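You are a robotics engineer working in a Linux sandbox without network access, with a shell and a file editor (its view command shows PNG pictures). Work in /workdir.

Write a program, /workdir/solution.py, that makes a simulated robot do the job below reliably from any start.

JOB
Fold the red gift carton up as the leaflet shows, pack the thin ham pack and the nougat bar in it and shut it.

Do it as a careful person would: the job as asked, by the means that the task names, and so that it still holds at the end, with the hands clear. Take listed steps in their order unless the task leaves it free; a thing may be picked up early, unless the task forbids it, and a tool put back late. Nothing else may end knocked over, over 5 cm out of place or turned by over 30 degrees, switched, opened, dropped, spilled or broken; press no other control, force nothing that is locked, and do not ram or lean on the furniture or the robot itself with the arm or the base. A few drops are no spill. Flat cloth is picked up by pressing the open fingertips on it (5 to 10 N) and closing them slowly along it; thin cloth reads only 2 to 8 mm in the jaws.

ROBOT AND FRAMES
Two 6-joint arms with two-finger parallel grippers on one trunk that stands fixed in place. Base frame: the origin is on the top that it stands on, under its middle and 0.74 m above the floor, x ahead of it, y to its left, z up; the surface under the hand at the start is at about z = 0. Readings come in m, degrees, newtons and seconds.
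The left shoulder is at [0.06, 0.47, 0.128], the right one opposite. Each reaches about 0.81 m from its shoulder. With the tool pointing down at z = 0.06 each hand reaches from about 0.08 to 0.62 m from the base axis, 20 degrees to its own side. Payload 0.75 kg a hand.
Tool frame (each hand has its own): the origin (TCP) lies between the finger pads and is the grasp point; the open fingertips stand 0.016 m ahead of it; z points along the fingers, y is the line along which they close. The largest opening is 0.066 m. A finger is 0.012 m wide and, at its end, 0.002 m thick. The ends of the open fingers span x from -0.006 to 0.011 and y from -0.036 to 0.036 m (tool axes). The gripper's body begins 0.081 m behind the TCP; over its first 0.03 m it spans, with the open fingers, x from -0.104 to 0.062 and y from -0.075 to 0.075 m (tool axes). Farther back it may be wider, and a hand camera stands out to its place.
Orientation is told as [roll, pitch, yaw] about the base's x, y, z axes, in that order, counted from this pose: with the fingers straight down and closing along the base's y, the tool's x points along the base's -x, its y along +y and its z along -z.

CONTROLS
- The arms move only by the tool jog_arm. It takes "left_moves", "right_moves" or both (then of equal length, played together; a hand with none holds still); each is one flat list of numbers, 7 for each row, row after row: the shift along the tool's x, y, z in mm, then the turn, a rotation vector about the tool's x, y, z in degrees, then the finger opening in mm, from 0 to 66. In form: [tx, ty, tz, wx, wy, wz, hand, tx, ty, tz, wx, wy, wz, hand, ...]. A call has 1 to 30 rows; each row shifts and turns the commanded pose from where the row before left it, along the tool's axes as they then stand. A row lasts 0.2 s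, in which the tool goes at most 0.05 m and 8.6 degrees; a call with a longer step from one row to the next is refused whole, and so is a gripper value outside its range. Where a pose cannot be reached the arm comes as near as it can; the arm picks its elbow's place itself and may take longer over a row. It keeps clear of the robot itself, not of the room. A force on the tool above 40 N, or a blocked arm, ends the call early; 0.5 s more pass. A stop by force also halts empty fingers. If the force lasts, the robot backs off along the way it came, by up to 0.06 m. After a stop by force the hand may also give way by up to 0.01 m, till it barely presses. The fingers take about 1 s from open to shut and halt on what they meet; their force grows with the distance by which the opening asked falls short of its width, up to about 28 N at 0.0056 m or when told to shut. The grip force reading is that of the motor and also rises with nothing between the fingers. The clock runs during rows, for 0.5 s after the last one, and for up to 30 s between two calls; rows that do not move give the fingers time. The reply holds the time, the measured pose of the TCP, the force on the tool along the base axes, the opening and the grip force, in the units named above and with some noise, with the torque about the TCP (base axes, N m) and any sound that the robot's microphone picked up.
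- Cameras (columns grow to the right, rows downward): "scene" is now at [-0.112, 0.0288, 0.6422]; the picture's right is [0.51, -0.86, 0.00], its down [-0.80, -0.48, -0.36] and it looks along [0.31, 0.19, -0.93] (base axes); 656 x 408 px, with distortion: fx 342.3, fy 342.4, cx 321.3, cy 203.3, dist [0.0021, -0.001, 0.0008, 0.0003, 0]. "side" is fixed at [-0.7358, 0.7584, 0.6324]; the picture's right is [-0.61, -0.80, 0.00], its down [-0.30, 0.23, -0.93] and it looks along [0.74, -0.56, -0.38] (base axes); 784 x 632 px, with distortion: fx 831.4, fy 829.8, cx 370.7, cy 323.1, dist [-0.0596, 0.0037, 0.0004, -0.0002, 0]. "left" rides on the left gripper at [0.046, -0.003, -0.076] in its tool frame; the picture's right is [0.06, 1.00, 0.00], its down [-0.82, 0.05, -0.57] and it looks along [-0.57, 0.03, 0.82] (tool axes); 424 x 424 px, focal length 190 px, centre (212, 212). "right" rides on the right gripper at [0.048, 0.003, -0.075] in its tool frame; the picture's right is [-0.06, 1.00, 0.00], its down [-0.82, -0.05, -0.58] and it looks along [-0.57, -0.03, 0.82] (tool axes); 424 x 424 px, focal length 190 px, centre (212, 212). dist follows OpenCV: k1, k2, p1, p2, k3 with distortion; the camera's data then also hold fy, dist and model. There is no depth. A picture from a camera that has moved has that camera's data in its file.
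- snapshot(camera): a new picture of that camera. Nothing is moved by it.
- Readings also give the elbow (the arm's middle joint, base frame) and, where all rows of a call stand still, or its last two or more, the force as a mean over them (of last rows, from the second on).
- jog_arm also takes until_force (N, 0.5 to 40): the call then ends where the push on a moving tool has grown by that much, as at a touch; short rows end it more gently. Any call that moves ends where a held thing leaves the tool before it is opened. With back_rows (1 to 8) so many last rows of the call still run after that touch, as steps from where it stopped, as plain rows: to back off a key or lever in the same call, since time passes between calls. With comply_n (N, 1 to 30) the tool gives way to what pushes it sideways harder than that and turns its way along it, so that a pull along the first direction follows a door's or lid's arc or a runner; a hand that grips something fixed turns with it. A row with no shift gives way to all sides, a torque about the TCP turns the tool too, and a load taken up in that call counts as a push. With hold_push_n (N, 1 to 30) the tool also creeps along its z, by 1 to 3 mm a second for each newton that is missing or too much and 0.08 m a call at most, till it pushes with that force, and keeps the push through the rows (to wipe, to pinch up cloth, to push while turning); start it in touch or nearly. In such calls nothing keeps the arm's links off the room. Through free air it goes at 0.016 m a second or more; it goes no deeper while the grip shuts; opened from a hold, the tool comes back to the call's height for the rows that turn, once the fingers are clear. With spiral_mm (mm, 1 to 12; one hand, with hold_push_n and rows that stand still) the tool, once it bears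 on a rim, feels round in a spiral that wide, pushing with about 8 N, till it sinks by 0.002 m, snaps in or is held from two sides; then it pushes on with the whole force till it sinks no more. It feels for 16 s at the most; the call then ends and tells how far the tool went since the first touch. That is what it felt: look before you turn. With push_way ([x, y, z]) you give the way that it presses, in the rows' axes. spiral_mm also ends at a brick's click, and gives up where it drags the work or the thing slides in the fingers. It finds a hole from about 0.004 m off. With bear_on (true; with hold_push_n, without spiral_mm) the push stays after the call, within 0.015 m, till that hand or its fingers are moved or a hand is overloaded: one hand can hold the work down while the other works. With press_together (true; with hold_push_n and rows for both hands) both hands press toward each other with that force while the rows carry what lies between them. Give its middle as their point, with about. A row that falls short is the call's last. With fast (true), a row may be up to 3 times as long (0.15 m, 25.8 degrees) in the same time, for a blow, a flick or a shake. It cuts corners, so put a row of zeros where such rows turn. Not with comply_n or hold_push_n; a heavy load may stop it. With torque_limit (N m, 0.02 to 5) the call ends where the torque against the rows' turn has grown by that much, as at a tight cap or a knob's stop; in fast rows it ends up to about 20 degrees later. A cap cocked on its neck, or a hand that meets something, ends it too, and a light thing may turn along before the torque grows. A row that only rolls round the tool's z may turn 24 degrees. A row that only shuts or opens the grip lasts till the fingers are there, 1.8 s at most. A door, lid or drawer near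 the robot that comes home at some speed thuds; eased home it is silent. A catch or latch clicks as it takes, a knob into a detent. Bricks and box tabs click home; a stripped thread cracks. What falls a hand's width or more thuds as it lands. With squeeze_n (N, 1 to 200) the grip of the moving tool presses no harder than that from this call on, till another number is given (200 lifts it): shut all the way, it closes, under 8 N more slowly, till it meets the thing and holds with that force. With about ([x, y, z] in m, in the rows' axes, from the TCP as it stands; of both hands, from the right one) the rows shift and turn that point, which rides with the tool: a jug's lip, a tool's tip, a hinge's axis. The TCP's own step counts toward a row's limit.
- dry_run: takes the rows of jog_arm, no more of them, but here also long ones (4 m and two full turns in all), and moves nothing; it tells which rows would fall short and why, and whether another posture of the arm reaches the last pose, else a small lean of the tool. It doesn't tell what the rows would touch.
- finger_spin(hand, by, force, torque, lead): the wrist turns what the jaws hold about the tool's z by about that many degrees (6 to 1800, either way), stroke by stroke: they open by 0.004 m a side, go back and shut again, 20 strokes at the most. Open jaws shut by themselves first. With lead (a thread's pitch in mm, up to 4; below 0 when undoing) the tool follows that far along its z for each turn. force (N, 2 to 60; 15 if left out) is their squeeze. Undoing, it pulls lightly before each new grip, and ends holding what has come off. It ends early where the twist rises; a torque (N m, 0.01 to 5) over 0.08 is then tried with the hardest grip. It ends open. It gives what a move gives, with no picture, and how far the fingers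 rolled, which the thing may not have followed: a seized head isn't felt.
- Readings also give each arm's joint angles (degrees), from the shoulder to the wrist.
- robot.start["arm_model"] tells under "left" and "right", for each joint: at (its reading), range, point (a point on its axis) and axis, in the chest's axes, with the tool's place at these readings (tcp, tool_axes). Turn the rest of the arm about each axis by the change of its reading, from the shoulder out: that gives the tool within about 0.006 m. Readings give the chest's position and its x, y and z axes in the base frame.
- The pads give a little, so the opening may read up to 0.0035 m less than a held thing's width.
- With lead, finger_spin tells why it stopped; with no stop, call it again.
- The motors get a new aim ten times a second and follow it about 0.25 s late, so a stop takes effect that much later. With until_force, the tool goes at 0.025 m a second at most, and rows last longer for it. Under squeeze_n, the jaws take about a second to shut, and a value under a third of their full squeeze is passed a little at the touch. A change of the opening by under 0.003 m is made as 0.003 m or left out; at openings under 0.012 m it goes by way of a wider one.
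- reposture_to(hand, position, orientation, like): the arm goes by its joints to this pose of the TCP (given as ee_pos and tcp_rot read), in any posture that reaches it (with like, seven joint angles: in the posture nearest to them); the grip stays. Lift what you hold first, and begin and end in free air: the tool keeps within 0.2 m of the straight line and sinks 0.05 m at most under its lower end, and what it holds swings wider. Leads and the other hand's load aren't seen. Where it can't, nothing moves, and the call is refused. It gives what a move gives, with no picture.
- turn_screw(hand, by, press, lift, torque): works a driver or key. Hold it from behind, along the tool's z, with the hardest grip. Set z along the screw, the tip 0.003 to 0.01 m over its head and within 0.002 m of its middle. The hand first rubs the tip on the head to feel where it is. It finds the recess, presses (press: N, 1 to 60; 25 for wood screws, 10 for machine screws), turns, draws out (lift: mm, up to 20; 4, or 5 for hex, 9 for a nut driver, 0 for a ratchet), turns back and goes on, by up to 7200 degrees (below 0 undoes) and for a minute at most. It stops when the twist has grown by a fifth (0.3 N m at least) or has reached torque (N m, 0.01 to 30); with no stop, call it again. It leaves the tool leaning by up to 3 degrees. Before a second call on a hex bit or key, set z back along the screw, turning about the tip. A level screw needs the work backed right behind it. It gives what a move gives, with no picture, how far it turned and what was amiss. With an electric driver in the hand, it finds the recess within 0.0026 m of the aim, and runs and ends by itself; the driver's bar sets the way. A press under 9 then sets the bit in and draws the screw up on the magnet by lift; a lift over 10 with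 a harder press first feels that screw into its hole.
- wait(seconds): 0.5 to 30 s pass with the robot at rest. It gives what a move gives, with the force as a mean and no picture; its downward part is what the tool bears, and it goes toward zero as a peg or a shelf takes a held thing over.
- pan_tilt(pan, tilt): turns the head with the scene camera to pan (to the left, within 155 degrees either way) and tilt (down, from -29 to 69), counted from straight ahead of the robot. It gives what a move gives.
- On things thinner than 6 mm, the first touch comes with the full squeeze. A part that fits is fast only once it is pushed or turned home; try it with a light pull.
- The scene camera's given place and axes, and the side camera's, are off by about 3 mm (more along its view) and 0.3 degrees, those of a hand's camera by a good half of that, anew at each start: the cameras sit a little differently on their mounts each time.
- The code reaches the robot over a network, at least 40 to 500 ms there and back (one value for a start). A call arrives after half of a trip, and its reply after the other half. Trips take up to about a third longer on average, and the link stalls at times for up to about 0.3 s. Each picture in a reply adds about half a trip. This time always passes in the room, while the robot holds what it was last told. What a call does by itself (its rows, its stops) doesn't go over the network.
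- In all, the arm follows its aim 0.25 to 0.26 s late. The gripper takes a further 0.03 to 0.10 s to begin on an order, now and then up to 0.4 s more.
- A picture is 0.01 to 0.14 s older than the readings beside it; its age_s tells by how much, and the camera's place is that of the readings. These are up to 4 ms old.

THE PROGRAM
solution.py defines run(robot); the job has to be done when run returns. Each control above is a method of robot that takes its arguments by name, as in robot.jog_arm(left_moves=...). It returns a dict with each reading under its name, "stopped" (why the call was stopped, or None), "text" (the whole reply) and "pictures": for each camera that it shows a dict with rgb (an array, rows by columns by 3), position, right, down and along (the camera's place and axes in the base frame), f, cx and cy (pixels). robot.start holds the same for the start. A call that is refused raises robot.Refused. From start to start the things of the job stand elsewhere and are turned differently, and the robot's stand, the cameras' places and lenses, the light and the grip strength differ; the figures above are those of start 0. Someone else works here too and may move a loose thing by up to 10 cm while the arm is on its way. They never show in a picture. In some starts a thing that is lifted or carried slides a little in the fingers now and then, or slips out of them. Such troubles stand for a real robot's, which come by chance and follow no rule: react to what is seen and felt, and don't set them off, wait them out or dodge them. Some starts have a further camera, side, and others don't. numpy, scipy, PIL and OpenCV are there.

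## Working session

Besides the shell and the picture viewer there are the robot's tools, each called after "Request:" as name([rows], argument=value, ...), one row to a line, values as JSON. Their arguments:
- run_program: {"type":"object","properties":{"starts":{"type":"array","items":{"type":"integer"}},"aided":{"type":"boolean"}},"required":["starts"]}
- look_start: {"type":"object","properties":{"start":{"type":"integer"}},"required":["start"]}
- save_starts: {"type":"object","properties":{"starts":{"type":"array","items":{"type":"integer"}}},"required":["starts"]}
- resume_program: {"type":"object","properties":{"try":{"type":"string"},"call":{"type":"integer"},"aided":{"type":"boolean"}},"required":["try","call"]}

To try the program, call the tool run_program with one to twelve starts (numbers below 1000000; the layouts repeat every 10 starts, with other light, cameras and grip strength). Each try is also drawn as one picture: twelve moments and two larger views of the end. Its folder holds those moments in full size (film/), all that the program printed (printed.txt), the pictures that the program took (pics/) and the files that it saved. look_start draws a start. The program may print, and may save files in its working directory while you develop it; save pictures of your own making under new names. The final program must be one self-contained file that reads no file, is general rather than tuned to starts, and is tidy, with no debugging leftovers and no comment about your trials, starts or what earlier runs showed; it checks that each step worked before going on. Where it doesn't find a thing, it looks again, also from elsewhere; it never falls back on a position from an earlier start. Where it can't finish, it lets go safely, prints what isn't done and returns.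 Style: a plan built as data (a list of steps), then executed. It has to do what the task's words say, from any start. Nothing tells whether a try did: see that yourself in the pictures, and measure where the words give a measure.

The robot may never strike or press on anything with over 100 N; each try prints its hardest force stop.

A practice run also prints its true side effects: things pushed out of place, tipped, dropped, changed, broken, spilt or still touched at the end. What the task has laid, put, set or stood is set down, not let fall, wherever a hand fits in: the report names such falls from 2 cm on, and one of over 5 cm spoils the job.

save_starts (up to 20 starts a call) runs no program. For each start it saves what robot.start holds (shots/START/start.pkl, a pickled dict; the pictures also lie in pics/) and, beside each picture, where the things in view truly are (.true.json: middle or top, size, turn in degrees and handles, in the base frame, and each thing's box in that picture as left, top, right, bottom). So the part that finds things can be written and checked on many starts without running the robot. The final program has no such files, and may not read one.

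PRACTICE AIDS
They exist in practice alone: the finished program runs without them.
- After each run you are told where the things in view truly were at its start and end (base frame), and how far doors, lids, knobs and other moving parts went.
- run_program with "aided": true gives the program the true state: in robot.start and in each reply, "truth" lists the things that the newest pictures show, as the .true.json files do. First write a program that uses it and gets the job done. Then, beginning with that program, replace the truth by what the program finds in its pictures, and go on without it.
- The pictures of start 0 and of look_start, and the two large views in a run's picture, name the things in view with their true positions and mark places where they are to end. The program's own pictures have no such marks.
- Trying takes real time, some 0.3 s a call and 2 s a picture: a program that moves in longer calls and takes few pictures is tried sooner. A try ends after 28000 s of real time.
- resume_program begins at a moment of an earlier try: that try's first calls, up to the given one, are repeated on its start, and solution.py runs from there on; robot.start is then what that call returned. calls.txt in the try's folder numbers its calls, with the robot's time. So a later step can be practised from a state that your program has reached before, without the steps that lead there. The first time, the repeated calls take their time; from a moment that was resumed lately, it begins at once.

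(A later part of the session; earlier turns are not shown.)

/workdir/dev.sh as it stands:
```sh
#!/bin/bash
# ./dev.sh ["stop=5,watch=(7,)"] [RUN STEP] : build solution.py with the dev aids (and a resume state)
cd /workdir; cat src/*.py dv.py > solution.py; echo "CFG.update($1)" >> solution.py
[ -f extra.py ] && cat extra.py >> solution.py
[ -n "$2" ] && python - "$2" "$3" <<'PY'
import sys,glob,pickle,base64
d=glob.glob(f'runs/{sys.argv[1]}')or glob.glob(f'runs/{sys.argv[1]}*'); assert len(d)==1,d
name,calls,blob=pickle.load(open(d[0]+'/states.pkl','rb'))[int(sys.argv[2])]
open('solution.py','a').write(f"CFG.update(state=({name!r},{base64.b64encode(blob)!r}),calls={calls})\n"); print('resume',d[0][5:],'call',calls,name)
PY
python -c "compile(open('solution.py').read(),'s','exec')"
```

```bash
cd /workdir && cat src/d_table.py src/f_plan.py dv.py
```

```text
# ---------------------------------------------------------------- handling the goods

GRIP_HEIGHT = 8.0
GENTLE, FIRM = 5, 200                   # the grip's squeeze
ALL_YAWS = range(0, 360, 10)
SPARE_PLACES = {LEFT: ((90, 255, 90), (280, 490, 90), (330, 560, 0), (40, 190, 90)),
                RIGHT: ((90, -255, 90), (30, -190, 90))}
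GOODS_AREA = ((-60, -420, 0), (450, -420, 0), (500, 0, 0), (450, 420, 0), (450, 720, 0), (-60, 720, 0))
# Ways to take a thing that lies near an arm's base: lean, shift along the thing, and twist.
GRASPS = ((0, 0, 0), (20, 0, 0), (25, 20, 0), (30, 25, 15), (30, 25, -15), (35, 35, 25), (35, 35, -25))


def hand_for(place):
    return LEFT if place[1] > 0 else RIGHT


def goods_picture(cell, picture):
    """The picture with bare table where the carton is, and beyond where goods can lie."""
    picture, corners = copy(picture), np.array(GOODS_AREA, float)
    border = np.concatenate([np.linspace(a, b, 20) for a, b in zip(corners, np.roll(corners, -1, 0))])
    area = cv2.fillPoly(np.zeros(picture.card.shape, np.uint8), [picture.project(border).astype(np.int32)], 1)
    hidden = cv2.dilate(silhouette(cell.shape, picture), np.ones((3, 3), np.uint8)) >= area
    picture.tones = np.where(hidden[..., None], np.median(picture.tones[picture.wood > 0], 0), picture.tones)
    return picture


def locate(cell, goods):
    """Look the table over for a thing."""
    for picture in cell.survey():
        score, place = goods.find(goods_picture(cell, picture), (200, 100, goods.size[2]), 520, ALL_YAWS, 4)
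        if score > 0.58:
            cell.places[goods] = place
            return place
    raise Failed(f"the {goods.name} isn't seen")


def camera_side(hand, place):
    """The camera's side for jaws across a thing, with the gripper's long side away from the head's mast."""
    home = azimuth(SHOULDER[hand][:2] - place[:2])
    camera = home + wrap(2 * (place[2] - home)) / 2
    return camera + 180 * (np.linalg.norm(on_table((*place[:2], camera), (-100, 0, 0))) < 85)


def grasp_for(cell, hand, place):
    """The spot on the table, the tool's axes and their lean with which the hand has room to take a thing."""
    camera = camera_side(hand, place)
    for lean, shift, twist in GRASPS:
        spot, axes = on_table((*place[:2], camera), (-shift, 0, 0))[:2], aim(camera + twist) @ turn(y=lean)
        if cell.has_room(hand, (*spot, 0), axes):
            return spot, axes, turn(y=lean)
    raise Failed(f"the {hand} hand has no room at {place[:2].round()}")


def look_down_at(cell, hand, goods):
    """Where the hand's camera shows a thing, near where it was last seen."""
    picture = goods_picture(cell, cell.picture(hand))
    _, place = goods.find(picture, (*cell.places[goods][:2], goods.size[2]), 60, ALL_YAWS, 4)
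    score, place = goods.find(picture, (*place[:2], goods.size[2]), 8, place[2] + np.arange(-8, 9, 2), 1)
    if score < 0.55:
        raise Failed(f"the {goods.name} isn't where it was")
    cell.places[goods] = place
    return place


def pick(cell, goods):
    """Take a thing up from where it was last seen. Gives the hand that has it, and that hand's lean."""
    place = cell.places[goods]
    hand = hand_for(place)
    cell.use_frame()
    cell.move(hand, To((*place[:2], 100), aim(camera_side(hand, place)), OPEN, free=True), To(seconds=0.4))
    place = look_down_at(cell, hand, goods)
    spot, axes, lean = grasp_for(cell, hand, place)
    cell.move(hand, To((*spot, 70), axes, free=True), To((*spot, 28)), To(seconds=0.4))
    if max(apart(look_down_at(cell, hand, goods), place)) > 8:
        raise Failed(f"the {goods.name} has been moved")
    cell.move(hand, To((*spot, GRIP_HEIGHT), speed=60))
    cell.move(hand, To(gap=0, seconds=2), squeeze_n=GENTLE)
    check_grip(cell, hand, goods)
    cell.move(hand, To((*spot, 40), speed=80), carrying=True)
    return hand, lean


def check_grip(cell, hand, goods):
    if abs(cell.width(hand) - goods.size[1]) > 6:
        raise Failed(f"the {goods.name} isn't in the hand")


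def let_go_of(cell, hand):
    cell.arms[hand].gap = min(OPEN, cell.width(hand) + 7)
    cell.move(hand, To(seconds=0.8), squeeze_n=FIRM)


def room_round(cell, place):
    """How far a thing at `place` is from the blank's way to the work place and from the hands at work."""
    start = place_of(cell.shape)
    outline = on_table(start, np.pad(np.concatenate(list(RIMS.values()))[:, 0], ((0, 0), (0, 1))))[:, :2]
    swept = outline + np.linspace(0, 1, 8)[:, None, None] * (TURNING_PLACE - on_table(start, PIVOT))[:2]
    to_hands = max(150 - place[0], abs(place[1]) - 400) + 30
    return min(np.linalg.norm(swept - place[:2], axis=-1).min() - 40,
               np.linalg.norm(TURNING_PLACE[:2] - place[:2]) - 260, to_hands)


def put_aside(cell, attempt, goods):
    """Move a thing out of the way of the work, if it lies in it."""
    cell.look()
    place = locate(cell, goods)
    if room_round(cell, place) > 45:
        return
    picture = goods_picture(cell, cell.picture(SCENE))

    def merit(spot):
        bare = picture.from_above(picture.wood, (*spot[:2], 0), spot[2], (65, 35), 5).mean()
        return min(room_round(cell, spot), 50) + 200 * min(bare, 0.9)

    spot = np.array(max(SPARE_PLACES[hand_for(place)], key=merit), float)
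    if apart(spot, place)[0] < 25:
        return
    hand, lean = pick(cell, goods)
    cell.move(hand, To((*spot[:2], 40), aim(camera_side(hand, spot)) @ lean, free=True), carrying=True)
    cell.move(hand, To((*spot[:2], GRIP_HEIGHT - 1), speed=50), carrying=True)
    check_grip(cell, hand, goods)
    let_go_of(cell, hand)
    cell.move(hand, To((*spot[:2], 30), speed=80))
    cell.park(hand)
    if apart(locate(cell, goods), spot)[0] > 50:
        raise Failed(f"the {goods.name} isn't where it was put")


# ---------------------------------------------------------------- sliding the blank to the work place

SLACK = (0, 0, 0)
TURNING_PLACE = np.array([310.0, 0.0, 0.0])
PIVOT = np.array([0.0, 25.0, 0.0])
HANDLES = ((172, 0), (-172, 0), (0, 200), (100, -66), (-100, -66), (92, 140), (-92, 140))
SECTOR = 60             # how far round from its own side a hand may go
DRAG_FORCE, PIN_FORCE, TABLE_FRICTION = 10, 6, 0.45


def touch_down(hand, point, lean, force):
    """Waypoints that set the shut fingertips on the flat blank."""
    home = azimuth(SHOULDER[hand] - point)
    return (To((*point[:2], 45), aim(home, lean, home), 0, free=True), To((*point[:2], 12)),
            To((*point[:2], CARD), speed=40), To(push=(0, 0, -force)))


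def drag_along(points):
    """Waypoints for a fingertip on the card at the first point that takes it along to the last."""
    ways = []
    for start, end in zip(points, points[1:]):
        push = (end - start) * TABLE_FRICTION * DRAG_FORCE / np.linalg.norm(end - start) - (0, 0, DRAG_FORCE)
        ways += [To(push=push)] * (not ways) + [To((*end[:2], CARD), push=push, speed=90)]
    return [*ways, To(push=(0, 0, -DRAG_FORCE), seconds=0.4)]


def lift_off(cell, hand):
    cell.use_frame()
    cell.move(hand, To(push=SLACK), To(cell.pose(hand)[0] + (0, 0, 30), speed=80))
    cell.park(hand)


def draw_blank(cell, pivot, goal):
    hand = hand_for(pivot + goal)
    cell.move(hand, *touch_down(hand, pivot, 12, DRAG_FORCE), *drag_along([pivot, goal]))
    lift_off(cell, hand)
    cell.shape = flat_blank(place_of(cell.shape) + goal - pivot)


def spin_blank(cell, pivot, angle):
    """Pin the blank with one hand and draw it round with the other, by as much of the angle as that can."""
    options = []
    for handle in HANDLES:
        lever = on_table(place_of(cell.shape), (*handle, 0)) - pivot
        for hand in SIDE:
            bearing = wrap(azimuth(lever) + 90 * SIDE[hand])
            if abs(bearing) < SECTOR:
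                step = np.clip(bearing + angle, -SECTOR, SECTOR) - bearing
                options.append((abs(step) + np.linalg.norm(lever) / 20, hand, lever, step))
    _, hand, lever, step = max(options, key=lambda option: option[0])
    arc = [pivot + turn(z=part) @ lever for part in np.linspace(0, step, int(abs(step) / 12) + 2)]
    cell.move(OTHER[hand], *touch_down(OTHER[hand], pivot, 30, PIN_FORCE))
    cell.move(hand, *touch_down(hand, arc[0], 25, DRAG_FORCE), *drag_along(arc))
    lift_off(cell, hand)
    lift_off(cell, OTHER[hand])
    yaw = cell.shape["yaw"] + step
    cell.shape = flat_blank((*(pivot - turn(z=yaw) @ PIVOT)[:2], yaw))


def slide_blank(cell, attempt):
    """Draw and turn the blank with the fingertips to where both hands can work on it."""
    for _ in range(12):
        place = place_of(cell.look())
        pivot, angle = on_table(place, PIVOT), wrap(WORK_PLACE[2] - place[2])
        goal = TURNING_PLACE if abs(angle) > 25 else on_table(WORK_PLACE, PIVOT)
        cell.use_frame()
        if np.linalg.norm(goal - pivot) > (30 if abs(angle) > 4 else 15):
            draw_blank(cell, pivot, goal)
        elif abs(angle) > 4:
            spin_blank(cell, pivot, angle)
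        else:
            return
    raise Failed("the blank doesn't come to the work place")


# ---------------------------------------------------------------- the plan

ATTEMPTS = 4
PLAN = [
    ("find the blank", find_blank, ()),
    ("calibrate roughly", calibrate, (VIEWS[::2], 2)),
    ("put the nougat bar aside", put_aside, (NOUGAT,)),
    ("put the ham pack aside", put_aside, (HAM,)),
    ("slide the blank between the arms", slide_blank, ()),
    ("calibrate finely", calibrate, (VIEWS, 5)),
    ("crease the back wall's hinge", crease_back_hinge, (RIGHT,)),
    ("raise the front wall", raise_front_wall, (RIGHT,)),
    ("raise the back wall", raise_back_wall, (RIGHT,)),
    ("fold the right back ear in", fold_ear, (RIGHT, "back")),
    ("fold the right front ear in", fold_ear, (RIGHT, "front")),
    ("lift the right end flap", lift_end_flap, (RIGHT,)),
    ("close the right end", close_end, (RIGHT, ON_FLOOR_END)),
    ("lean the lid back", bend_lid, (LEFT, (-34, 0), (-11, 0))),
    ("fold the left back ear in", fold_ear, (LEFT, "back")),
    ("fold the left front ear in", fold_ear, (LEFT, "front")),
    ("lift the left end flap", lift_end_flap, (LEFT,)),
    ("close the left end", close_end, (LEFT, ON_END_WALL)),
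    ("fold the left wing", fold_wing, (LEFT,)),
    ("fold the right wing", fold_wing, (RIGHT,)),
    ("fold the tuck flap", bend_lid, (RIGHT, (-68, 98), (-33, 50))),
    ("pack the ham", pack, (HAM, CARD)),
    ("pack the nougat", pack, (NOUGAT, CARD + HAM.size[2])),
    ("shut the lid", shut_lid, (RIGHT,)),
]


def withdraw(cell):
    """Let go with both hands, from wherever they are, and take them clear."""
    for hand in sorted(SIDE, key=lambda hand: cell.holds[hand] is not None):
        try:
            if cell.holds[hand]:
                cell.use_carton_frame()
                release(cell, hand)
            else:
                tip, axes = cell.pose(hand)
                cell.arms[hand].gap = min(OPEN, cell.width(hand) + 10)
                cell.move(hand, To(push=SLACK, seconds=0.8), squeeze_n=FIRM)
                if tip[2] < 150:
                    cell.move(hand, To(tip - 60 * axes[:, 2] + (0, 0, 10), speed=80))
            cell.park(hand)
        except (Failed, cell.robot.Refused) as trouble:
            print(f"The {hand} hand didn't get clear: {trouble}.")


def carry_out(cell, name, action, arguments):
    for attempt in range(ATTEMPTS):
        try:
            action(cell, attempt, *arguments)
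            return True
        except (Failed, cell.robot.Refused) as trouble:
            print(f"Attempt {attempt + 1} to {name} failed: {trouble}.")
            withdraw(cell)
    return False


def run(robot):
    cell = Cell(robot)
    for index, step in enumerate(PLAN):
        if not carry_out(cell, *step):
            print("Not done: " + "; ".join(name for name, _, _ in PLAN[index:]) + ".")
            return
    withdraw(cell)
    print("The carton is folded, packed and shut.")


# ================= DEV AIDS
import builtins, pickle, sys, base64, time, traceback
_LOG=open('log.txt','w')
def print(*a,**k): builtins.print(*a,file=_LOG,flush=True)
np.set_printoptions(precision=1,suppress=True,linewidth=200)
SHORT={'front':'F','back':'B','lid':'lid','tuck':'tuck'}; TRUE={'front wall':'F','back wall':'B','lid':'lid','tuck flap':'tuck'}
for s_ in ('left','right'):
    for n_,k_ in (('front ear','fe'),('back ear','be'),('outer wall','o'),('wall top','t'),('inner wall','i'),('wing','w')):
        SHORT[s_+' '+n_]=TRUE[s_+' '+n_.replace('wing','lid wing')]=s_[0].upper()+k_
CFG=dict(stop=99,watch=(),cams=('scene',),state=None,calls=0)
class Proxy:
    def __init__(s,robot): s.r=robot; s.start=robot.start; s.Refused=robot.Refused; s.calls=CFG['calls']; s.T={}; s.ang={}; s.t=robot.start.get('time_s',0); s.place=None; s.snaps=0; s.take(robot.start)
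    def take(s,r):
        for t in r.get('truth') or []: s.T[t['name'].replace('red gift carton ','')]=t
        s.t=r.get('time_s',s.t)
    def __getattr__(s,name):
        def call(**k):
            s.calls+=1; s.snaps+=name=='snapshot'; r=getattr(s.r,name)(**k); s.take(r)
            x=[l for l in r['text'].split('\n') if l and not l.startswith(('left_','right_','chest','head','time_s')) and 'joints allow' not in l and 'stops so' not in l] if name not in ('snapshot','dry_run') else []
            if x: print('      !!',s.t,name,where(),*x,'| stopped' if r.get('stopped') else '')
            return r
        return call
    def where(s,name):
        t=s.T.get(name); return None if t is None else np.array([t['centre'][0]*1000,t['centre'][1]*1000,t['yaw']])
    def news(s):
        o=''
        for n,k in TRUE.items():
            if n in s.T and abs(s.T[n]['now']-s.ang.get(k,0))>1.5: s.ang[k]=s.T[n]['now']; o+=f' {k}={s.ang[k]:.0f}'
        pl=s.where('red gift carton')
        if pl is not None:
            if s.place is None or np.abs(rel(pl,s.place)).max()>1.5:
                if s.place is not None: o+=f' moved{rel(pl,s.place)}'
                s.place=pl
            if s.T['red gift carton']['tilt']>1.5: o+=f" tilt={s.T['red gift carton']['tilt']}"
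        return o
def rel(a,b): return np.r_[turn(z=-b[2])[:2,:2]@(a-b)[:2],wrap(a[2]-b[2])]
def where(n=2):
    f=sys._getframe(1); o=[]
    while f and len(o)<n:
        if f.f_code.co_name not in ('call','move','where','_look','_move','_fit','look','pause','carry_out','run','<genexpr>','<listcomp>','<dictcomp>','_find','_check','_picture'): o.append(f'{f.f_code.co_name}:{f.f_lineno}')
        if f.f_code.co_name=='carry_out': break
        f=f.f_back
    return '<'.join(o)
_o=dict(look=Cell.look,move=Rig.move,fit=fit,find=Goods.find); DEV=dict(step=0,fit=None,cell=None)
def _fit(*a,**k): r=_o['fit'](*a,**k); DEV['fit']=r[1:]; return r
def _look(s,loose=None,*a,**k):
    R=s.robot
    try: sh=_o['look'](s,loose,*a,**k)
    except Failed: print(f'   look[{R.t} c{R.calls}] {where()} FAILED fit={DEV["fit"]}',R.news()); raise
    pl=R.where('red gift carton'); e=f'err{rel(place_of(sh),pl)}' if pl is not None else f'at{place_of(sh)}'
    print(f'   look[{R.t} c{R.calls}] {where()} {e} n{DEV["fit"][0]}/{DEV["fit"][1]:.2f}',*(f'~{SHORT.get(k,k)}:{sh[k]:.0f}' for k in dict.fromkeys(['back','lid',*(loose or {})]) if abs(sh[k])>3 or k in (loose or {})),R.news())
    return sh
def _move(s,hand,*ways,**k):
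    n=CFG.get('split')
    if n and DEV['step'] in CFG['watch'] and len(ways)>n and where(1).split(':')[0] not in ('hold','release','rest','park'):
        for i in range(0,len(ways),n): _move(s,hand,*ways[i:i+n],**k)
        return
    _o['move'](s,hand,*ways,**k); R=s.robot; tg=s.to_frame(hand,*forward(hand,s.arms[hand].q))[0]; o=''
    if DEV['step'] in CFG['watch'] and where(1).split(':')[0] not in ('release','rest','park','withdraw'):
        for c in CFG['cams']: R.snapshot(camera=hand if c=='hand' else c)
        o=R.news()
    h=OTHER[hand]
    if s.holds[h]: o+=f" |H e{(s.pose(h)[0]-s.to_frame(h,*forward(h,s.arms[h].q))[0]).round()} F{np.linalg.norm(s.reading[h+'_wrist_force']):.0f}"
    print(f"      mv[{R.t} c{R.calls}] {where()} {hand[0]} to{tg.round()} e{s.pose(hand)[0]-tg} F{(s.frame[hand].T@np.array(s.reading[hand+'_wrist_force'])).round()} w{s.width(hand):.1f}",o)
def _find(s,picture,middle,reach,*a):
    score,place=_o['find'](s,picture,middle,reach,*a); R=DEV['cell'].robot; t=R.where({'ham pack':'thin ham pack'}.get(s.name,s.name))
    print(f'   find[c{R.calls}] {where(1)} {s.name} r{reach} {score:.2f} at{place}',f'err{rel(place,t)}' if t is not None and place is not None else ''); return score,place
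_o['picture']=Cell.picture; _o['check']=check_fold; PICS=[]
def _picture(s,camera):
    p=_o['picture'](s,camera); R=s.robot; R.news_ang={k:R.T[n]['now'] for n,k in TRUE.items() if n in R.T}
    PICS.append(dict(n=R.snaps,cam=camera,step=DEV['step'],where=where(3),position=p.position,axes=p.axes,joints=getattr(p,'joints',None),shape=s.shape,folds=dict(s.folds),true=R.news_ang,place=R.where('red gift carton'),call=R.calls)); pickle.dump(PICS,open('pics.pkl','wb')); return p
def _check(cell,*a,**k):
    if CFG.get('hands'): [cell.picture(h) for h in SIDE if not cell.holds[h]]
    return _o['check'](cell,*a,**k)
Cell.picture=_picture; check_fold=_check
Cell.look=_look; Rig.move=_move; fit=_fit; Goods.find=_find
_HOLDS={k:v for k,v in globals().items() if isinstance(v,Hold)}
def _dump(c):
    d=dict(vars(c)); d.pop('robot'); d['arms']={h:dict(vars(a)) for h,a in c.arms.items()}; d['reading']={k:v for k,v in c.reading.items() if k not in ('pictures','truth','arm_model')}
    d['holds']={h:next((k for k,v in _HOLDS.items() if v is s),None) for h,s in c.holds.items()}; d['places']={g.name:p for g,p in c.places.items()}
    return pickle.dumps(d)
def _load(robot,blob):
    d=pickle.loads(blob); c=Cell.__new__(Cell); vars(c).update(d); c.robot=robot; c.arms={}
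    for h,v in d['arms'].items(): c.arms[h]=Arm.__new__(Arm); vars(c.arms[h]).update(v)
    c.holds={h:_HOLDS.get(k) for h,k in d['holds'].items()}; c.places={g:d['places'][g.name] for g in (HAM,NOUGAT) if g.name in d['places']}
    return c
def run(robot):
    R=Proxy(robot); first=0; states={}; t0=time.process_time()
    if CFG['state']: name,blob=CFG['state']; cell=_load(R,base64.b64decode(blob)); first=[s[0] for s in PLAN].index(name)
    else: cell=Cell(R)
    DEV['cell']=cell; globals()['ATTEMPTS']=CFG.get('attempts',ATTEMPTS)
    try:
        for i,step in enumerate(PLAN):
            if i<first: continue
            states[i]=(step[0],R.calls,_dump(cell)); pickle.dump(states,open('states.pkl','wb')); DEV['step']=i
            if i>CFG['stop']: print('STOP'); return
            print(f'{i} {step[0]} [{R.t} c{R.calls} cpu{time.process_time()-t0:.0f}]')
            if 'hook' in CFG: CFG['hook'](cell,i)
            if not carry_out(cell,*step): print('NOT DONE from',step[0]); builtins.print('NOT DONE',step[0]); return
            if step[1] is calibrate: print('   off',*(a.offset for a in cell.arms.values()),*cell.camera_errors.values())
        withdraw(cell); R.snapshot(camera='scene'); R.news(); print('DONE',R.t,{k:round(v) for k,v in R.ang.items()})
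    except Exception: print('CRASH',traceback.format_exc()); builtins.print('CRASH')
```

```bash
cd /workdir && cat src/e_fold.py; cat /tmp/t1.py
```

```text
# ---------------------------------------------------------------- holding the carton down
#
# From here on points are in the carton's frame, with +x on each hand's own side.

FRONT, BACK, OUT, IN = (0, -1, 0), (0, 1, 0), (1, 0, 0), (-1, 0, 0)


@dataclass(frozen=True, eq=False)
class Hold:
    """Shut fingertips bearing on the carton: the tool's axes, and the way from free air to the spot."""
    axes: object
    path: tuple
    inward: float = 0.0
    force: float = 24.0
    on_floor: bool = True


ON_BACK_WALL = Hold(aim(0, 42, 10), ((20, 50, 80), (-5, 70, 45), (-5, 70, 13), (-5, 70, 3)), on_floor=False)
ON_FLOOR = Hold(aim(0, 35, 65), ((30, 10, 90), (15, 10, 55), (15, 10, 13), (15, 10, 3)))
ON_MIDDLE = Hold(aim(90, 23, -72), ((120, -50, 100), (10, -12, 75), (10, 11, 13), (10, 12, 3)), force=21)
ON_FLAT_END = Hold(aim(0, 35, 0), ((150, -10, 100), (136, 5, 70), (136, 5, 13), (136, 5, 3)))
ON_FLOOR_END = Hold(aim(0, 47, 0), ((110, -30, 100), (74, 0, 80), (74, 0, 13), (74, 0, 3)))
ON_END_WALL = Hold(aim(0, 62, 0), ((130, -40, 100), (75, -5, 70), (75, -5, 59)), 3)
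REST = To((200, -45, 115), aim(0, 50, 0), OPEN, free=True)


def release(cell, hand):
    spot, cell.holds[hand] = cell.holds[hand], None
    if spot:
        tip, _ = cell.pose(hand)
        cell.move(hand, To(push=SLACK), To(tip + (0, 0, 12), speed=60), *(To(point) for point in spot.path[-3::-1]))


def rest(cell, hand):
    release(cell, hand)
    cell.move(hand, REST)


def hold(cell, hand, spot, attempt=0, look=True):
    """Hold the carton down with one hand, and see where that has left it."""
    if cell.holds[OTHER[hand]]:
        rest(cell, OTHER[hand])
    if cell.holds[hand] is not spot:
        release(cell, hand)
        cell.move(hand, To(spot.path[0], spot.axes, 0, free=True))
        if look:
            cell.look()
        shift = cell.frame[hand].T @ (on_table(WORK_PLACE) - cell.origin)
        astray = look and spot is ON_MIDDLE and np.linalg.norm(shift) > 35
        if astray:
            cell.park(OTHER[hand])
        cell.holds[hand], point, force = spot, np.array(spot.path[-1], float), spot.force - 3 * (attempt % 2)
        cell.move(hand, *(To(point) for point in spot.path[1:-1]), To(point, speed=40),
                  *(drag_along([point, point + shift]) if astray else ()),
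                  To(push=(0, 0, -force)), To(seconds=0.4), To(push=(-spot.inward, 0, 4 - force)))
    if look:
        cell.look()
        if np.linalg.norm(cell.pose(hand)[0] - spot.path[-1]) > 14:
            raise Failed("the holding hand is off its spot")


def check_fold(cell, hinge, low, high, angles, cameras=(SCENE,)):
    """See that a hinge stands between two angles; `angles` are those it may have come to."""
    angle = cell.look({hinge: angles}, cameras)[hinge]
    if not low <= angle <= high:
        cell.folds[hinge] = angle
        raise Failed(f"the {hinge} stands at {angle:.0f} degrees")


# ---------------------------------------------------------------- the long walls
#
# Card springs back by about two fifths of its fold, so each fold is taken well past its
# angle and held there for some seconds.

def crease_back_hinge(cell, attempt, hand):
    """With the back wall held down, lift all that lies before it by the blank's front edge.

    No finger gets under flat card, so the finger pushes on the edge and lifts it by friction.
    The crease then keeps that edge off the table.
    """
    def lifted(angle, inward, upward, **pace):
        push = (0, inward * cos(angle) + upward * sin(angle), upward * cos(angle) - inward * sin(angle))
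        return To((30, 43.5 - 140 * cos(angle), 1.5 + 140 * sin(angle)), jaw=FRONT, push=push, **pace)

    extra = 2 * attempt
    if not cell.folds:
        slide_blank(cell, attempt)
        cell.use_carton_frame()
    cell.move(hand, To((60, -120, 130), aim(0, 10, -90), 40, free=True))
    hold(cell, OTHER[hand], ON_BACK_WALL, attempt)
    cell.move(hand, To((30, -106, 40), jaw=FRONT), To((30, -106, 10), jaw=FRONT), To((30, -106, 0), jaw=FRONT, speed=40),
              To(push=(0, 0, -5), seconds=0.4), To((30, -96.5, 0), jaw=FRONT, push=(0, 17 + extra, -5), seconds=1))
    cell.move(hand, To(seconds=0.6), lifted(2, 14 + extra, 0.5, seconds=0.6),
              *(lifted(angle, force + extra, up, speed=25)
                for angle, force, up in ((8, 13, 1.5), (16, 13, 2), (24, 12, 2), (31, 12, 2))))
    cell.pause(4)
    cell.move(hand, lifted(18, 3, 0, speed=60), To((30, -112, 40), jaw=FRONT, push=SLACK))
    cell.folds["back"] = 11
    check_fold(cell, "floor", 7, 25, range(0, 26, 3))


def raise_front_wall(cell, attempt, hand):
    """Put a finger under the lifted front wall, press the floor down, and fold the wall over."""
    def behind(angle, **way):
        return To((45, -43.5 - 42 * cos(angle), 1.5 + 42 * sin(angle)), jaw=FRONT, **way)

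    if attempt:
        cell.move(hand, To((60, -130, 130), aim(0, 32, -90), 56, free=True))
        hold(cell, OTHER[hand], ON_BACK_WALL, attempt, look=False)
    cell.move(hand, To((45, -112, 30), aim(0, 32, -90), 56, jaw=FRONT), To((45, -112, 9), jaw=FRONT),
              To((45, -84, 8), jaw=FRONT, speed=50))
    hold(cell, OTHER[hand], ON_FLOOR, attempt, look=False)
    cell.folds["front"] = max(17, cell.folds.get("front", 0))
    cell.look()
    cell.move(hand, *(behind(angle - 3, gap=gap, push=(0, 5 * sin(angle), 5 * cos(angle)), speed=35)
                      for angle, gap in ((30, 50), (45, 40), (60, 32), (75, 28), (90, 28), (105, 28), (120, 28),
                                         (134, 28), (148, 28))))
    cell.pause(9)
    cell.move(hand, *(behind(angle, push=SLACK, speed=70) for angle in (120, 100, 75)), To((45, -60, 90), jaw=FRONT),
              To((110, -20, 120)))
    rest(cell, hand)
    cell.folds["front"] = 85
    check_fold(cell, "front", 50, 100, range(5, 86, 10))


def raise_back_wall(cell, attempt, hand):
    """Take the lid's side edge between the jaws and swing it over, with the back wall."""
    def caged(angle, x=55, gap=34, speed=80):
        return To((x, 43.5 + 152 * cos(angle - 1), 1.5 + 152 * sin(angle - 1)),
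                  aim(min(angle - 90, (angle - 90) / 4), 60, 0), gap, jaw=(0, sin(angle), -cos(angle)), speed=speed)

    holder = OTHER[hand]
    hold(cell, holder, ON_MIDDLE, attempt)
    start = cell.shape["back"] + 0.6 * cell.shape["lid"]
    cell.move(hand, replace(caged(max(start + 6, 24), 150), free=True), caged(start - 1, 110, 40), caged(start - 1, 55, 40, 60))
    if start < 40:
        cell.move(hand, *(caged(angle) for angle in range(25, 86, 10)))
        cell.pause(3)
        cell.move(hand, *(caged(angle, speed=100) for angle in (70, 55, 42)))
        start = 42
    hold(cell, holder, ON_FLAT_END, attempt, look=False)
    cell.move(hand, *(caged(angle) for angle in np.linspace(start + 12, 154, 11)))
    cell.pause(9)
    cell.move(hand, *(caged(angle, speed=100) for angle in (135, 120, 105, 92, 82)), caged(82, 140))
    rest(cell, hand)
    cell.folds.update(back=84, lid=8)
    check_fold(cell, "back", 75, 95, range(4, 100, 8))


# ---------------------------------------------------------------- the ends

def fold_ear(cell, attempt, hand, wall):
    """Sweep an ear in and pinch it against its wall, from where it springs back to square."""
    way = 1 if wall == "front" else -1

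    def at(x, depth, z, lean=54, jaw=(0, way, 0), **pace):
        return To((x, way * (depth - 43.5 - z * cos(84)), z), aim(0, lean, 0), jaw=jaw, **pace)

    hold(cell, OTHER[hand], ON_MIDDLE, attempt)
    cell.move(hand, at(150, -22, 50, gap=48, free=True), at(112, -20, 12), at(112, -6, 12, speed=60),
              at(111, 8, 12, speed=40), at(104, 21, 12, speed=40), at(92, 29, 13, speed=50))
    cell.move(hand, at(78, 29, 18, 57, speed=50), at(66, 24, 24, 60, speed=50), at(62, 15, 24, 60, speed=50),
              at(61, 5.5, 24, 60, None, gap=14, seconds=0.8))
    cell.pause(2.7)
    cell.move(hand, at(64, 22, 24, 60, gap=44, seconds=0.8), at(125, 22, 24, 60), at(175, 22, 50, 55))
    rest(cell, hand)
    cell.folds[f"{hand} {wall} ear"] = 89
    check_fold(cell, f"{hand} {wall} ear", 55, 125, range(-1, 90, 15))


def lift_end_flap(cell, attempt, hand):
    """Lift an end flap by friction on its edge, so that it keeps a gap for a finger."""
    def lifted(angle, inward, upward, radius=55, speed=30):
        push = (-inward * cos(angle) - upward * sin(angle), 0, upward * cos(angle) - inward * sin(angle))
        return To((142 + radius * cos(angle), -18, 1.5 + radius * sin(angle)), jaw=OUT, push=push, speed=speed)

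    extra = 2 * attempt
    hold(cell, OTHER[hand], ON_MIDDLE, attempt)
    cell.move(hand, To((225, -18, 80), tilt(-90, 10, 0), 40, jaw=OUT, free=True), To((207, -18, 10), jaw=OUT),
              To((207, -18, 0), jaw=OUT, speed=40), To(push=(0, 0, -5), seconds=0.4),
              To((197, -18, 0), jaw=OUT, push=(-11 - extra, 0, -5), seconds=1))
    cell.move(hand, To(seconds=0.6), *(lifted(angle, force + extra, up) for angle, force, up in
                                       ((3, 9, 0.5), (12, 8, 2), (25, 7, 2), (40, 6, 2), (52, 5, 2))))
    cell.pause(2.5)
    cell.move(hand, lifted(30, 1, 0, 57, 40), To((212, -18, 25), jaw=OUT, push=SLACK), To((260, -18, 60), jaw=OUT))
    cell.folds[f"{hand} wall top"] = 18
    check_fold(cell, f"{hand} wall top", 10, 50, range(0, 41, 6))


def close_end(cell, attempt, hand, spot):
    """Raise an outer wall, roll the inner wall over the ears, and press it till its tab clicks."""
    def outer(radius, angle, lean=None, gap=None, speed=60):
        return To((85.6 + radius * cos(angle), 0, 1.5 + radius * sin(angle)), lean and tilt(-90, *lean), gap,
                  jaw=OUT, speed=speed)

    def inner(radius, angle, jaw, lean=None, gap=None, **pace):
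        return To((79 - radius * sin(angle), 0, 54.6 + radius * cos(angle)), lean and tilt(-90, *lean), gap,
                  jaw=jaw, **pace)

    hold(cell, OTHER[hand], spot, attempt)
    clicks, panels = cell.clicks, [f"{hand} {panel}" for panel in ("outer wall", "wall top", "inner wall")]
    if cell.folds.get(panels[2]):       # rolled before, and sprung half open
        cell.move(hand, To((190, 0, 70), tilt(-90, 55, 8), 62, jaw=OUT, free=True), To((160, 0, 22), jaw=OUT),
                  outer(48, 24), outer(46, 45, (55, 10), speed=40), outer(44, 68, (45, 12), speed=40),
                  outer(40, 85, (30, 16), speed=40))
    else:
        cell.move(hand, To((235, 0, 60), tilt(-90, 34, 0), 50, jaw=OUT, free=True), To((215, 0, 25), jaw=OUT),
                  To((212, 0, 7), jaw=OUT), To((186, 0, 6), jaw=OUT, speed=40))
        cell.move(hand, outer(94, 12, speed=40), outer(88, 28), outer(88, 45, (34, 10), 40),
                  outer(88, 62, (32, 12), 34), outer(88, 80, (30, 12), 30), inner(34, 20, OUT, speed=60))
        cell.move(hand, inner(34, 50, OUT, speed=40), inner(34, 85, OUT, (25, 14), 26, speed=30),
                  inner(34, 85, OUT, gap=0, seconds=0.8))
        cell.move(hand, inner(35, 70, None, (3, 16), speed=60), inner(35, 70, IN, gap=62, seconds=1.8),
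                  inner(35, 76, IN, (24, 16), speed=60))
    cell.folds.update(zip(panels, (50, 55, 36)))
    cell.move(hand, inner(35, 90, IN, (24, 16), 49, seconds=0.8))
    cell.move(hand, inner(37, 112, IN, (16, 18), 46, speed=30), inner(41, 135, IN, (8, 18), 40, speed=30),
              inner(44, 155, IN, (5, 20), 29, speed=30))
    cell.move(hand, To((82.3, 0, 13), tilt(-90, 3, 20), 0, seconds=1.6))
    cell.move(hand, To(push=(0, 0, -8), seconds=1), To(seconds=1))
    doubled = 7 < cell.width(hand) < 12
    cell.move(hand, To(push=SLACK), To(gap=28, seconds=0.8), To((82.3, -20, 80), speed=60), To((130, -50, 100)))
    if doubled and cell.clicks == clicks:
        cell.move(hand, To((130, -40, 100), aim(0, 62, 0), 0, free=True), To((74, -5, 70)), To((74, -5, 59), speed=40),
                  To(push=(0, 0, -20), seconds=1))
        cell.move(hand, To(push=SLACK), To((76, -5, 75), speed=60), To((130, -40, 100)))
    rest(cell, hand)
    if not doubled or (cell.clicks == clicks and not attempt):
        raise Failed(f"the {hand} end hasn't clicked home")
    cell.folds.update(dict.fromkeys(panels, 90), front=88, back=88)
    check_fold(cell, panels[0], 78, 100, range(0, 91, 10))


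# ---------------------------------------------------------------- the lid

def on_lid(lid, along, above=0.0):
    """(y, z) of a point on the lid, or `above` its outside, for the lid's angle from upright."""
    return np.array([44 - along * sin(lid) + above * cos(lid), 54.5 + along * cos(lid) + above * sin(lid)])


def on_tuck(lid, tuck, along, above=0.0):
    return on_lid(lid, 83.8) + on_lid(lid + tuck, along, above) - on_lid(0, 0)


def lid_lean(cell):
    return cell.shape["back"] + cell.shape["lid"] - 90


def bend_lid(cell, attempt, hand, bent, rests):
    """Take the tuck flap by its side and hold the lid and the flap at the angles `bent`,
    from where they spring back to `rests`."""
    def at(lid, tuck, along=14, **way):
        return To((25 + 0.6 * (along - 14), *on_tuck(lid, tuck, along)), rolled(lid + tuck, 35), **way)

    def sweep(start, end):
        count = int(np.abs(np.subtract(end, start)).max() / 10) + 2
        return [at(*angles, speed=80) for angles in np.linspace(start, end, count)[1:]]

    hold(cell, OTHER[hand], ON_MIDDLE, attempt)
    start, sprung = (lid_lean(cell), cell.shape["tuck"]), np.add(rests, 0.15 * np.subtract(bent, rests))
    cell.move(hand, To((150, 10, 160)), at(*start, 70, gap=40, free=True), at(*start, speed=80), To(gap=0, seconds=1.2))
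    cell.move(hand, *sweep(start, bent))
    cell.pause(4.7)
    cell.move(hand, *sweep(bent, sprung), To(gap=40, seconds=1), at(*sprung, 70), To((150, 20, 190)))
    rest(cell, hand)
    cell.folds.update(lid=rests[0], tuck=rests[1])
    check_fold(cell, "lid", rests[0] - 20, rests[0] + 12, range(-53, 18, 10))
    check_fold(cell, "tuck", rests[1] - 20, rests[1] + 25, range(0, 81, 10))


def fold_wing(cell, attempt, hand):
    """Sweep a wing in and pinch it against the lid, from where it springs back to square."""
    def at(x, depth, push=SLACK, jaw=FRONT, **pace):
        return To((x, *on_lid(lean, 52, -depth)), rolled(lean, 68), jaw=jaw, push=turn(x=lean) @ push, **pace)

    hold(cell, OTHER[hand], ON_MIDDLE, attempt)
    lean = lid_lean(cell)
    cell.move(hand, at(170, -10, gap=48, free=True), at(150, -25), at(108, -23))
    cell.move(hand, at(108, -8, speed=60), at(108, 12, (0, -4, 0), speed=40), at(102, 28, (-2, -3, 0), speed=40),
              at(86, 35, (-3, -1, 0), speed=50))
    cell.move(hand, at(68, 31, (-3, 1, 0), speed=50), at(56, 24, (-2, 2, 0), speed=50), at(52, 15, speed=50),
              at(51, 4.5, jaw=None, gap=13, seconds=0.8))
    cell.pause(4.7)
    cell.move(hand, at(56, 22, gap=44, seconds=0.8), at(135, 22))
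    rest(cell, hand)
    cell.folds[f"{hand} wing"] = 95
    check_fold(cell, f"{hand} wing", 75, 130, range(5, 96, 15))


def lies_inside(cell, hand, goods, level):
    """Whether the hand's camera, over the carton, shows a thing lying in it."""
    picture = cell.picture(hand)
    yaws = [cell.shape["yaw"] + half + angle for half in (0, 180) for angle in range(-18, 19, 3)]
    score, _ = goods.find(picture, (cell.shape["x"], cell.shape["y"], level + goods.size[2]), 24, yaws, 1.5, 0)
    return score > 0.5


def pack(cell, attempt, goods, level):
    """Lay a thing in the middle of the carton, on what lies at the height `level`."""
    def approach(lean):
        return To((130, -100, 85), aim(0) @ lean, free=True), To((20, -50, 85), rolled(5, 0) @ lean), To((0, -3, 85))

    def leave():
        inside = lies_inside(cell, hand, goods, level)
        cell.move(hand, To((20, -50, 95)), To((150, -90, 110)))
        cell.park(hand)
        return inside

    for hand in SIDE:
        release(cell, hand)
        cell.park(hand)
    cell.look()
    if attempt:
        hand = hand_for(cell.places[goods])
        cell.move(hand, To(gap=45), *approach(turn()))
        if leave():
            return
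    locate(cell, goods)
    hand, lean = pick(cell, goods)
    cell.look()
    cell.move(hand, To((160, -130, 45), aim(0) @ lean, free=True), *approach(lean), carrying=True)
    check_grip(cell, hand, goods)
    cell.look()
    top = cell.to_base(hand, cell.pose(hand)[0] + (0, 0, goods.size[2] - GRIP_HEIGHT), np.eye(3))[0]
    score, held = goods.find(cell.picture(hand), top, 45, cell.shape["yaw"] + np.array([0, 180]), 1.5, 0)
    slid = (cell.frame[hand].T @ (on_table(held) - top))[0] if score > 0.5 else 0
    cell.move(hand, To((-slid, 1, 60)), To((-slid, 2, level + GRIP_HEIGHT + 2), speed=40), carrying=True)
    let_go_of(cell, hand)
    cell.move(hand, To((-slid, 0, 70), speed=80), To((0, -3, 95), rolled(5, 0), speed=80))
    if not leave():
        raise Failed(f"the {goods.name} isn't seen in the carton")


def shut_lid(cell, attempt, hand):
    """Push the lid over, bend the tuck flap in between the jaws, guide it behind the front wall, and press."""
    def closing(lid, force, radial=0.0):
        return 0, radial * sin(lid) - force * cos(lid), -force * sin(lid) - radial * cos(lid)

    def behind(lid, roll, out, gap, force=2.5, **pace):
        point = on_lid(lid, 61, 2 + 6 * sin(out) * abs(sin(lid - roll))) if lid > 0 else on_lid(lid, 83.8) + (4, -23)
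        return To((20, *point), rolled(roll, out), gap, closing(lid, force), BACK, **pace)

    def caged(lid, tuck, force, radial, seconds=0.8):
        rear, fore = on_lid(lid, 60, 1.5), on_tuck(lid, tuck, 26, 1.5)
        roll = azimuth(rear - fore)
        middle = (rear + fore) / 2 + 1.5 * np.array([-sin(roll), cos(roll)])
        return To((20, *middle), rolled(roll, 15), np.linalg.norm(rear - fore), closing(lid, force, radial), seconds=seconds)

    holder = OTHER[hand]
    rest(cell, holder)
    hold(cell, holder, ON_END_WALL, attempt)
    cell.move(hand, To((150, 40, 200), rolled(-25, 40), 0, free=True), To((70, 120, 170)), To((20, 112, 102), speed=80))
    cell.move(hand, *(behind(lid, min(-27, -0.85 * lid), 31.6 - 0.3 * lid, 0, speed=60) for lid in range(-28, 53, 10)))
    cell.move(hand, behind(52, -46, 15, 50, seconds=1.6))
    cell.move(hand, caged(50, 60, 2.5, 0, 1.4))
    cell.move(hand, caged(48, 80, 2.3, 3), caged(48, 100, 2.3, 4.5), caged(49, 118, 2.3, 5))
    cell.move(hand, caged(58, 118, 2.5, 5), caged(68, 116, 2.5, 4.5))
    cell.move(hand, behind(70, 20, 15, 48, 3, seconds=1), behind(72, -12, 15, 48, 3, seconds=1))
    rest(cell, holder)
    cell.move(hand, behind(80, -12, 15, 48, 4, speed=40), behind(90, -12, 15, 48, 5, speed=40),
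              To(push=(0, 0, -8), seconds=0.6))
    cell.pause(6)
    cell.move(hand, To(push=SLACK), To(cell.pose(hand)[0] + (0, 0, 25), speed=80), To((150, -30, 130)))
    rest(cell, hand)
    cell.pause(4)
    cell.folds.update(lid=91, tuck=89)
    check_fold(cell, "lid", 82, 100, range(1, 92, 10))
exec(open('/workdir/lib.py').read())
D=[]
for n in range(20):
    s,T=shot(n); p=Picture(s['pictures']['scene']); t0=time.time()
    sh=find_carton(flat_blank((250,120,0)),p,260,180); t1=time.time()
    sh2,k,share=fit(sh,[p],dict(x=10,y=10,yaw=5)); t2=time.time()
    tp=tplace(T['red gift carton']); o=f"{n} {diff(place_of(sh),tp)} {diff(place_of(sh2),tp)} {k} {share:.2f} t{t1-t0:.1f} {t2-t1:.2f}"; D.append(diff(place_of(sh2),tp))
    for g,nm in ((HAM,'thin ham pack'),(NOUGAT,'nougat bar')):
        t0=time.time(); sc,pl=g.find(p,(220,130,g.size[2]),480,range(0,360,10),4); o+=f" | {sc:.2f} {diff(pl,tplace(T[nm]))} {time.time()-t0:.1f}"
    print(o)
print(np.mean(D,0),np.std(D,0))
```

```bash
cd /workdir && cat lib.py && time python /tmp/t1.py
```

```text
import pickle,json,sys,time,glob,os
for f_ in sorted(glob.glob('/workdir/src/[ab]_*.py')): exec(compile(open(f_).read(),f_,'exec'))
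np.set_printoptions(precision=1,suppress=True,linewidth=200)
def shot(n):
    T={}
    for c in ('scene','left','right','side'):
        try:
            for t in json.load(open(f'/workdir/shots/{n}/pics/000_{c}.true.json'))['things']: T[t['name']]=t
        except FileNotFoundError: pass
    return pickle.load(open(f'/workdir/shots/{n}/start.pkl','rb')),T
def tplace(t): return np.array([t['centre'][0]*1000,t['centre'][1]*1000,t['yaw']])
def diff(a,b): d=a-b; d[2]=wrap(d[2]); return d
def overlay(shape,pic,zoom=3,half=None):
    p=corrected(pic,shape); im=cv2.resize(np.clip(pic.rgb[...,::-1],0,255).astype(np.uint8),None,fx=zoom,fy=zoom,interpolation=cv2.INTER_CUBIC)
    ch,nm,ed,_=find_edges(shape,pic,2); P=p.project(np.concatenate(faces(shape,p,RIMS))[:,0])
    for f in faces(shape,p,{n:np.array(v[3]) for n,v in PANELS.items()}): cv2.polylines(im,[((p.project(f)+.5)*zoom*8-4).astype(np.int32)],True,(255,200,0),1,cv2.LINE_AA,3)
    for e in ed: cv2.circle(im,tuple(((e+.5)*zoom).astype(int)),1,(0,255,0),-1)
    if half: c=(p.project(np.array([shape['x'],shape['y'],50.]))+.5)*zoom; im=cv2.getRectSubPix(im,(2*half[0],2*half[1]),tuple(c))
    return im
def tile(ims,cols,f='/workdir/v/m.png'):
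    h=max(i.shape[0] for i in ims); w=max(i.shape[1] for i in ims); M=np.zeros(((len(ims)+cols-1)//cols*h,cols*w,3),np.uint8)
    for k,i in enumerate(ims): M[k//cols*h:k//cols*h+i.shape[0],k%cols*w:k%cols*w+i.shape[1]]=i
    cv2.imwrite(f,M)
0 [-1.  9.  0.] [1.4 5.7 0.2] 293 0.97 t1.0 0.08 | 0.74 [ 2.5  3.5 -1. ] 0.9 | 0.83 [-0.2  6.   3. ] 0.9
1 [5. 6. 2.] [3.3 4.8 0.1] 295 0.96 t0.8 0.09 | 0.81 [ 1.1  7.  -3. ] 0.8 | 0.89 [-0.6  3.4  3. ] 0.8
2 [ 0.  1. -2.] [ 0.1 -1.3 -0.5] 282 0.99 t0.7 0.07 | 0.75 [-2.7 -0.5  4. ] 0.9 | 0.83 [-1.8  3.3  4. ] 0.8
3 [ 0.  5. -1.] [0.  2.8 0.2] 295 0.98 t0.7 0.06 | 0.87 [-1.9  3.6  2. ] 0.8 | 0.84 [ 0.2  2.7 -6. ] 0.8
4 [-6. -6. -2.] [-4.7 -2.9  0. ] 273 0.91 t0.6 0.05 | 0.83 [ -9. -11.  -3.] 0.8 | 0.83 [-3.9  1.1  4. ] 0.8
5 [-2. -6.  2.] [-5.1 -2.3 -0.4] 294 0.99 t0.7 0.06 | 0.81 [-3.   1.9  2. ] 0.8 | 0.84 [-2.6 -0.4 -3. ] 0.8
6 [ 2. -1. -1.] [-0.2 -1.4 -0.3] 287 0.95 t0.6 0.05 | 0.66 [-1.6 -8.8 -7. ] 0.8 | 0.87 [-3.2 -1.5 -2. ] 0.8
7 [ 2. -2.  2.] [0.4 1.3 0.3] 289 0.99 t0.7 0.05 | 0.84 [-4.9 -0.7 -1. ] 0.8 | 0.87 [ 0.6 -0.2  1. ] 0.8
8 [3. 2. 0.] [4.1 0.8 0.4] 293 0.98 t0.7 0.06 | 0.84 [-0.7  3.  -2. ] 0.9 | 0.87 [ 4.6 -1.1 -1. ] 0.8
9 [-1. -1. -1.] [-1.9  0.2 -0.2] 293 0.98 t0.6 0.08 | 0.73 [ 0.  4. -5.] 0.9 | 0.81 [-4.3  1.5 -6. ] 0.9
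10 [ 4. -1.  0.] [ 3.7 -2.7  0. ] 281 0.98 t0.7 0.06 | 0.66 [ 5.1 -5.1 -1. ] 0.8 | 0.88 [ 0.8 -2.9  3. ] 0.8
11 [0. 1. 2.] [1.1 0.1 0.5] 299 0.97 t0.7 0.06 | 0.85 [-5.3 -2.2 -3. ] 0.8 | 0.93 [2.  0.3 3. ] 0.8
12 [ 0.  6. -2.] [-0.1  4.5 -0.5] 284 0.98 t0.7 0.05 | 0.79 [-1.3  7.3  4. ] 0.8 | 0.89 [-0.4  7.1  4. ] 0.8
13 [ 0. -5. -1.] [ 1.  -4.   0.3] 305 0.98 t0.7 0.05 | 0.84 [-2.9 -5.3  2. ] 0.8 | 0.87 [ 3.4 -2.  -6. ] 0.8
14 [ 4. -6. -2.] [ 4.8 -2.3  0. ] 288 0.94 t0.7 0.05 | 0.73 [-1. -7. -3.] 0.8 | 0.84 [ 7.4 -3.   4. ] 0.8
15 [ 8. -1.  2.] [ 7.1 -1.4 -0.2] 274 0.93 t0.6 0.05 | 0.78 [5.9 2.9 2. ] 0.9 | 0.85 [ 7.7 -5.2 -3. ] 0.9
16 [ 7. -1. -1.] [ 4.3 -0.4 -0. ] 289 0.97 t1.2 0.09 | 0.68 [  1.5 -11.3  -7. ] 1.2 | 0.84 [ 4.7 -0.1 -2. ] 1.4
17 [-3.  3.  2.] [-5.7  5.   0.8] 288 0.98 t1.2 0.08 | 0.89 [-10.    1.7  -1. ] 1.3 | 0.90 [-2.1  7.3  1. ] 0.8
18 [-2.  2.  0.] [0.6 3.3 0.4] 297 0.99 t0.6 0.05 | 0.85 [-4.2 -0.  -2. ] 0.8 | 0.78 [-0.3  6.3 -1. ] 0.8
19 [-1. -1. -1.] [-2.5  1.6  0.1] 291 0.98 t0.6 0.06 | 0.73 [-3.6  6.4  5. ] 0.8 | 0.83 [-4.3  1.5 -6. ] 0.8
[0.6 0.6 0.1] [3.3 2.9 0.3]
real	0m51.608s
user	0m51.311s
sys	0m0.316s
```

```bash
cd /workdir && rm -f extra.py && ./dev.sh "hands=1"
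```

```text
(no output)
```

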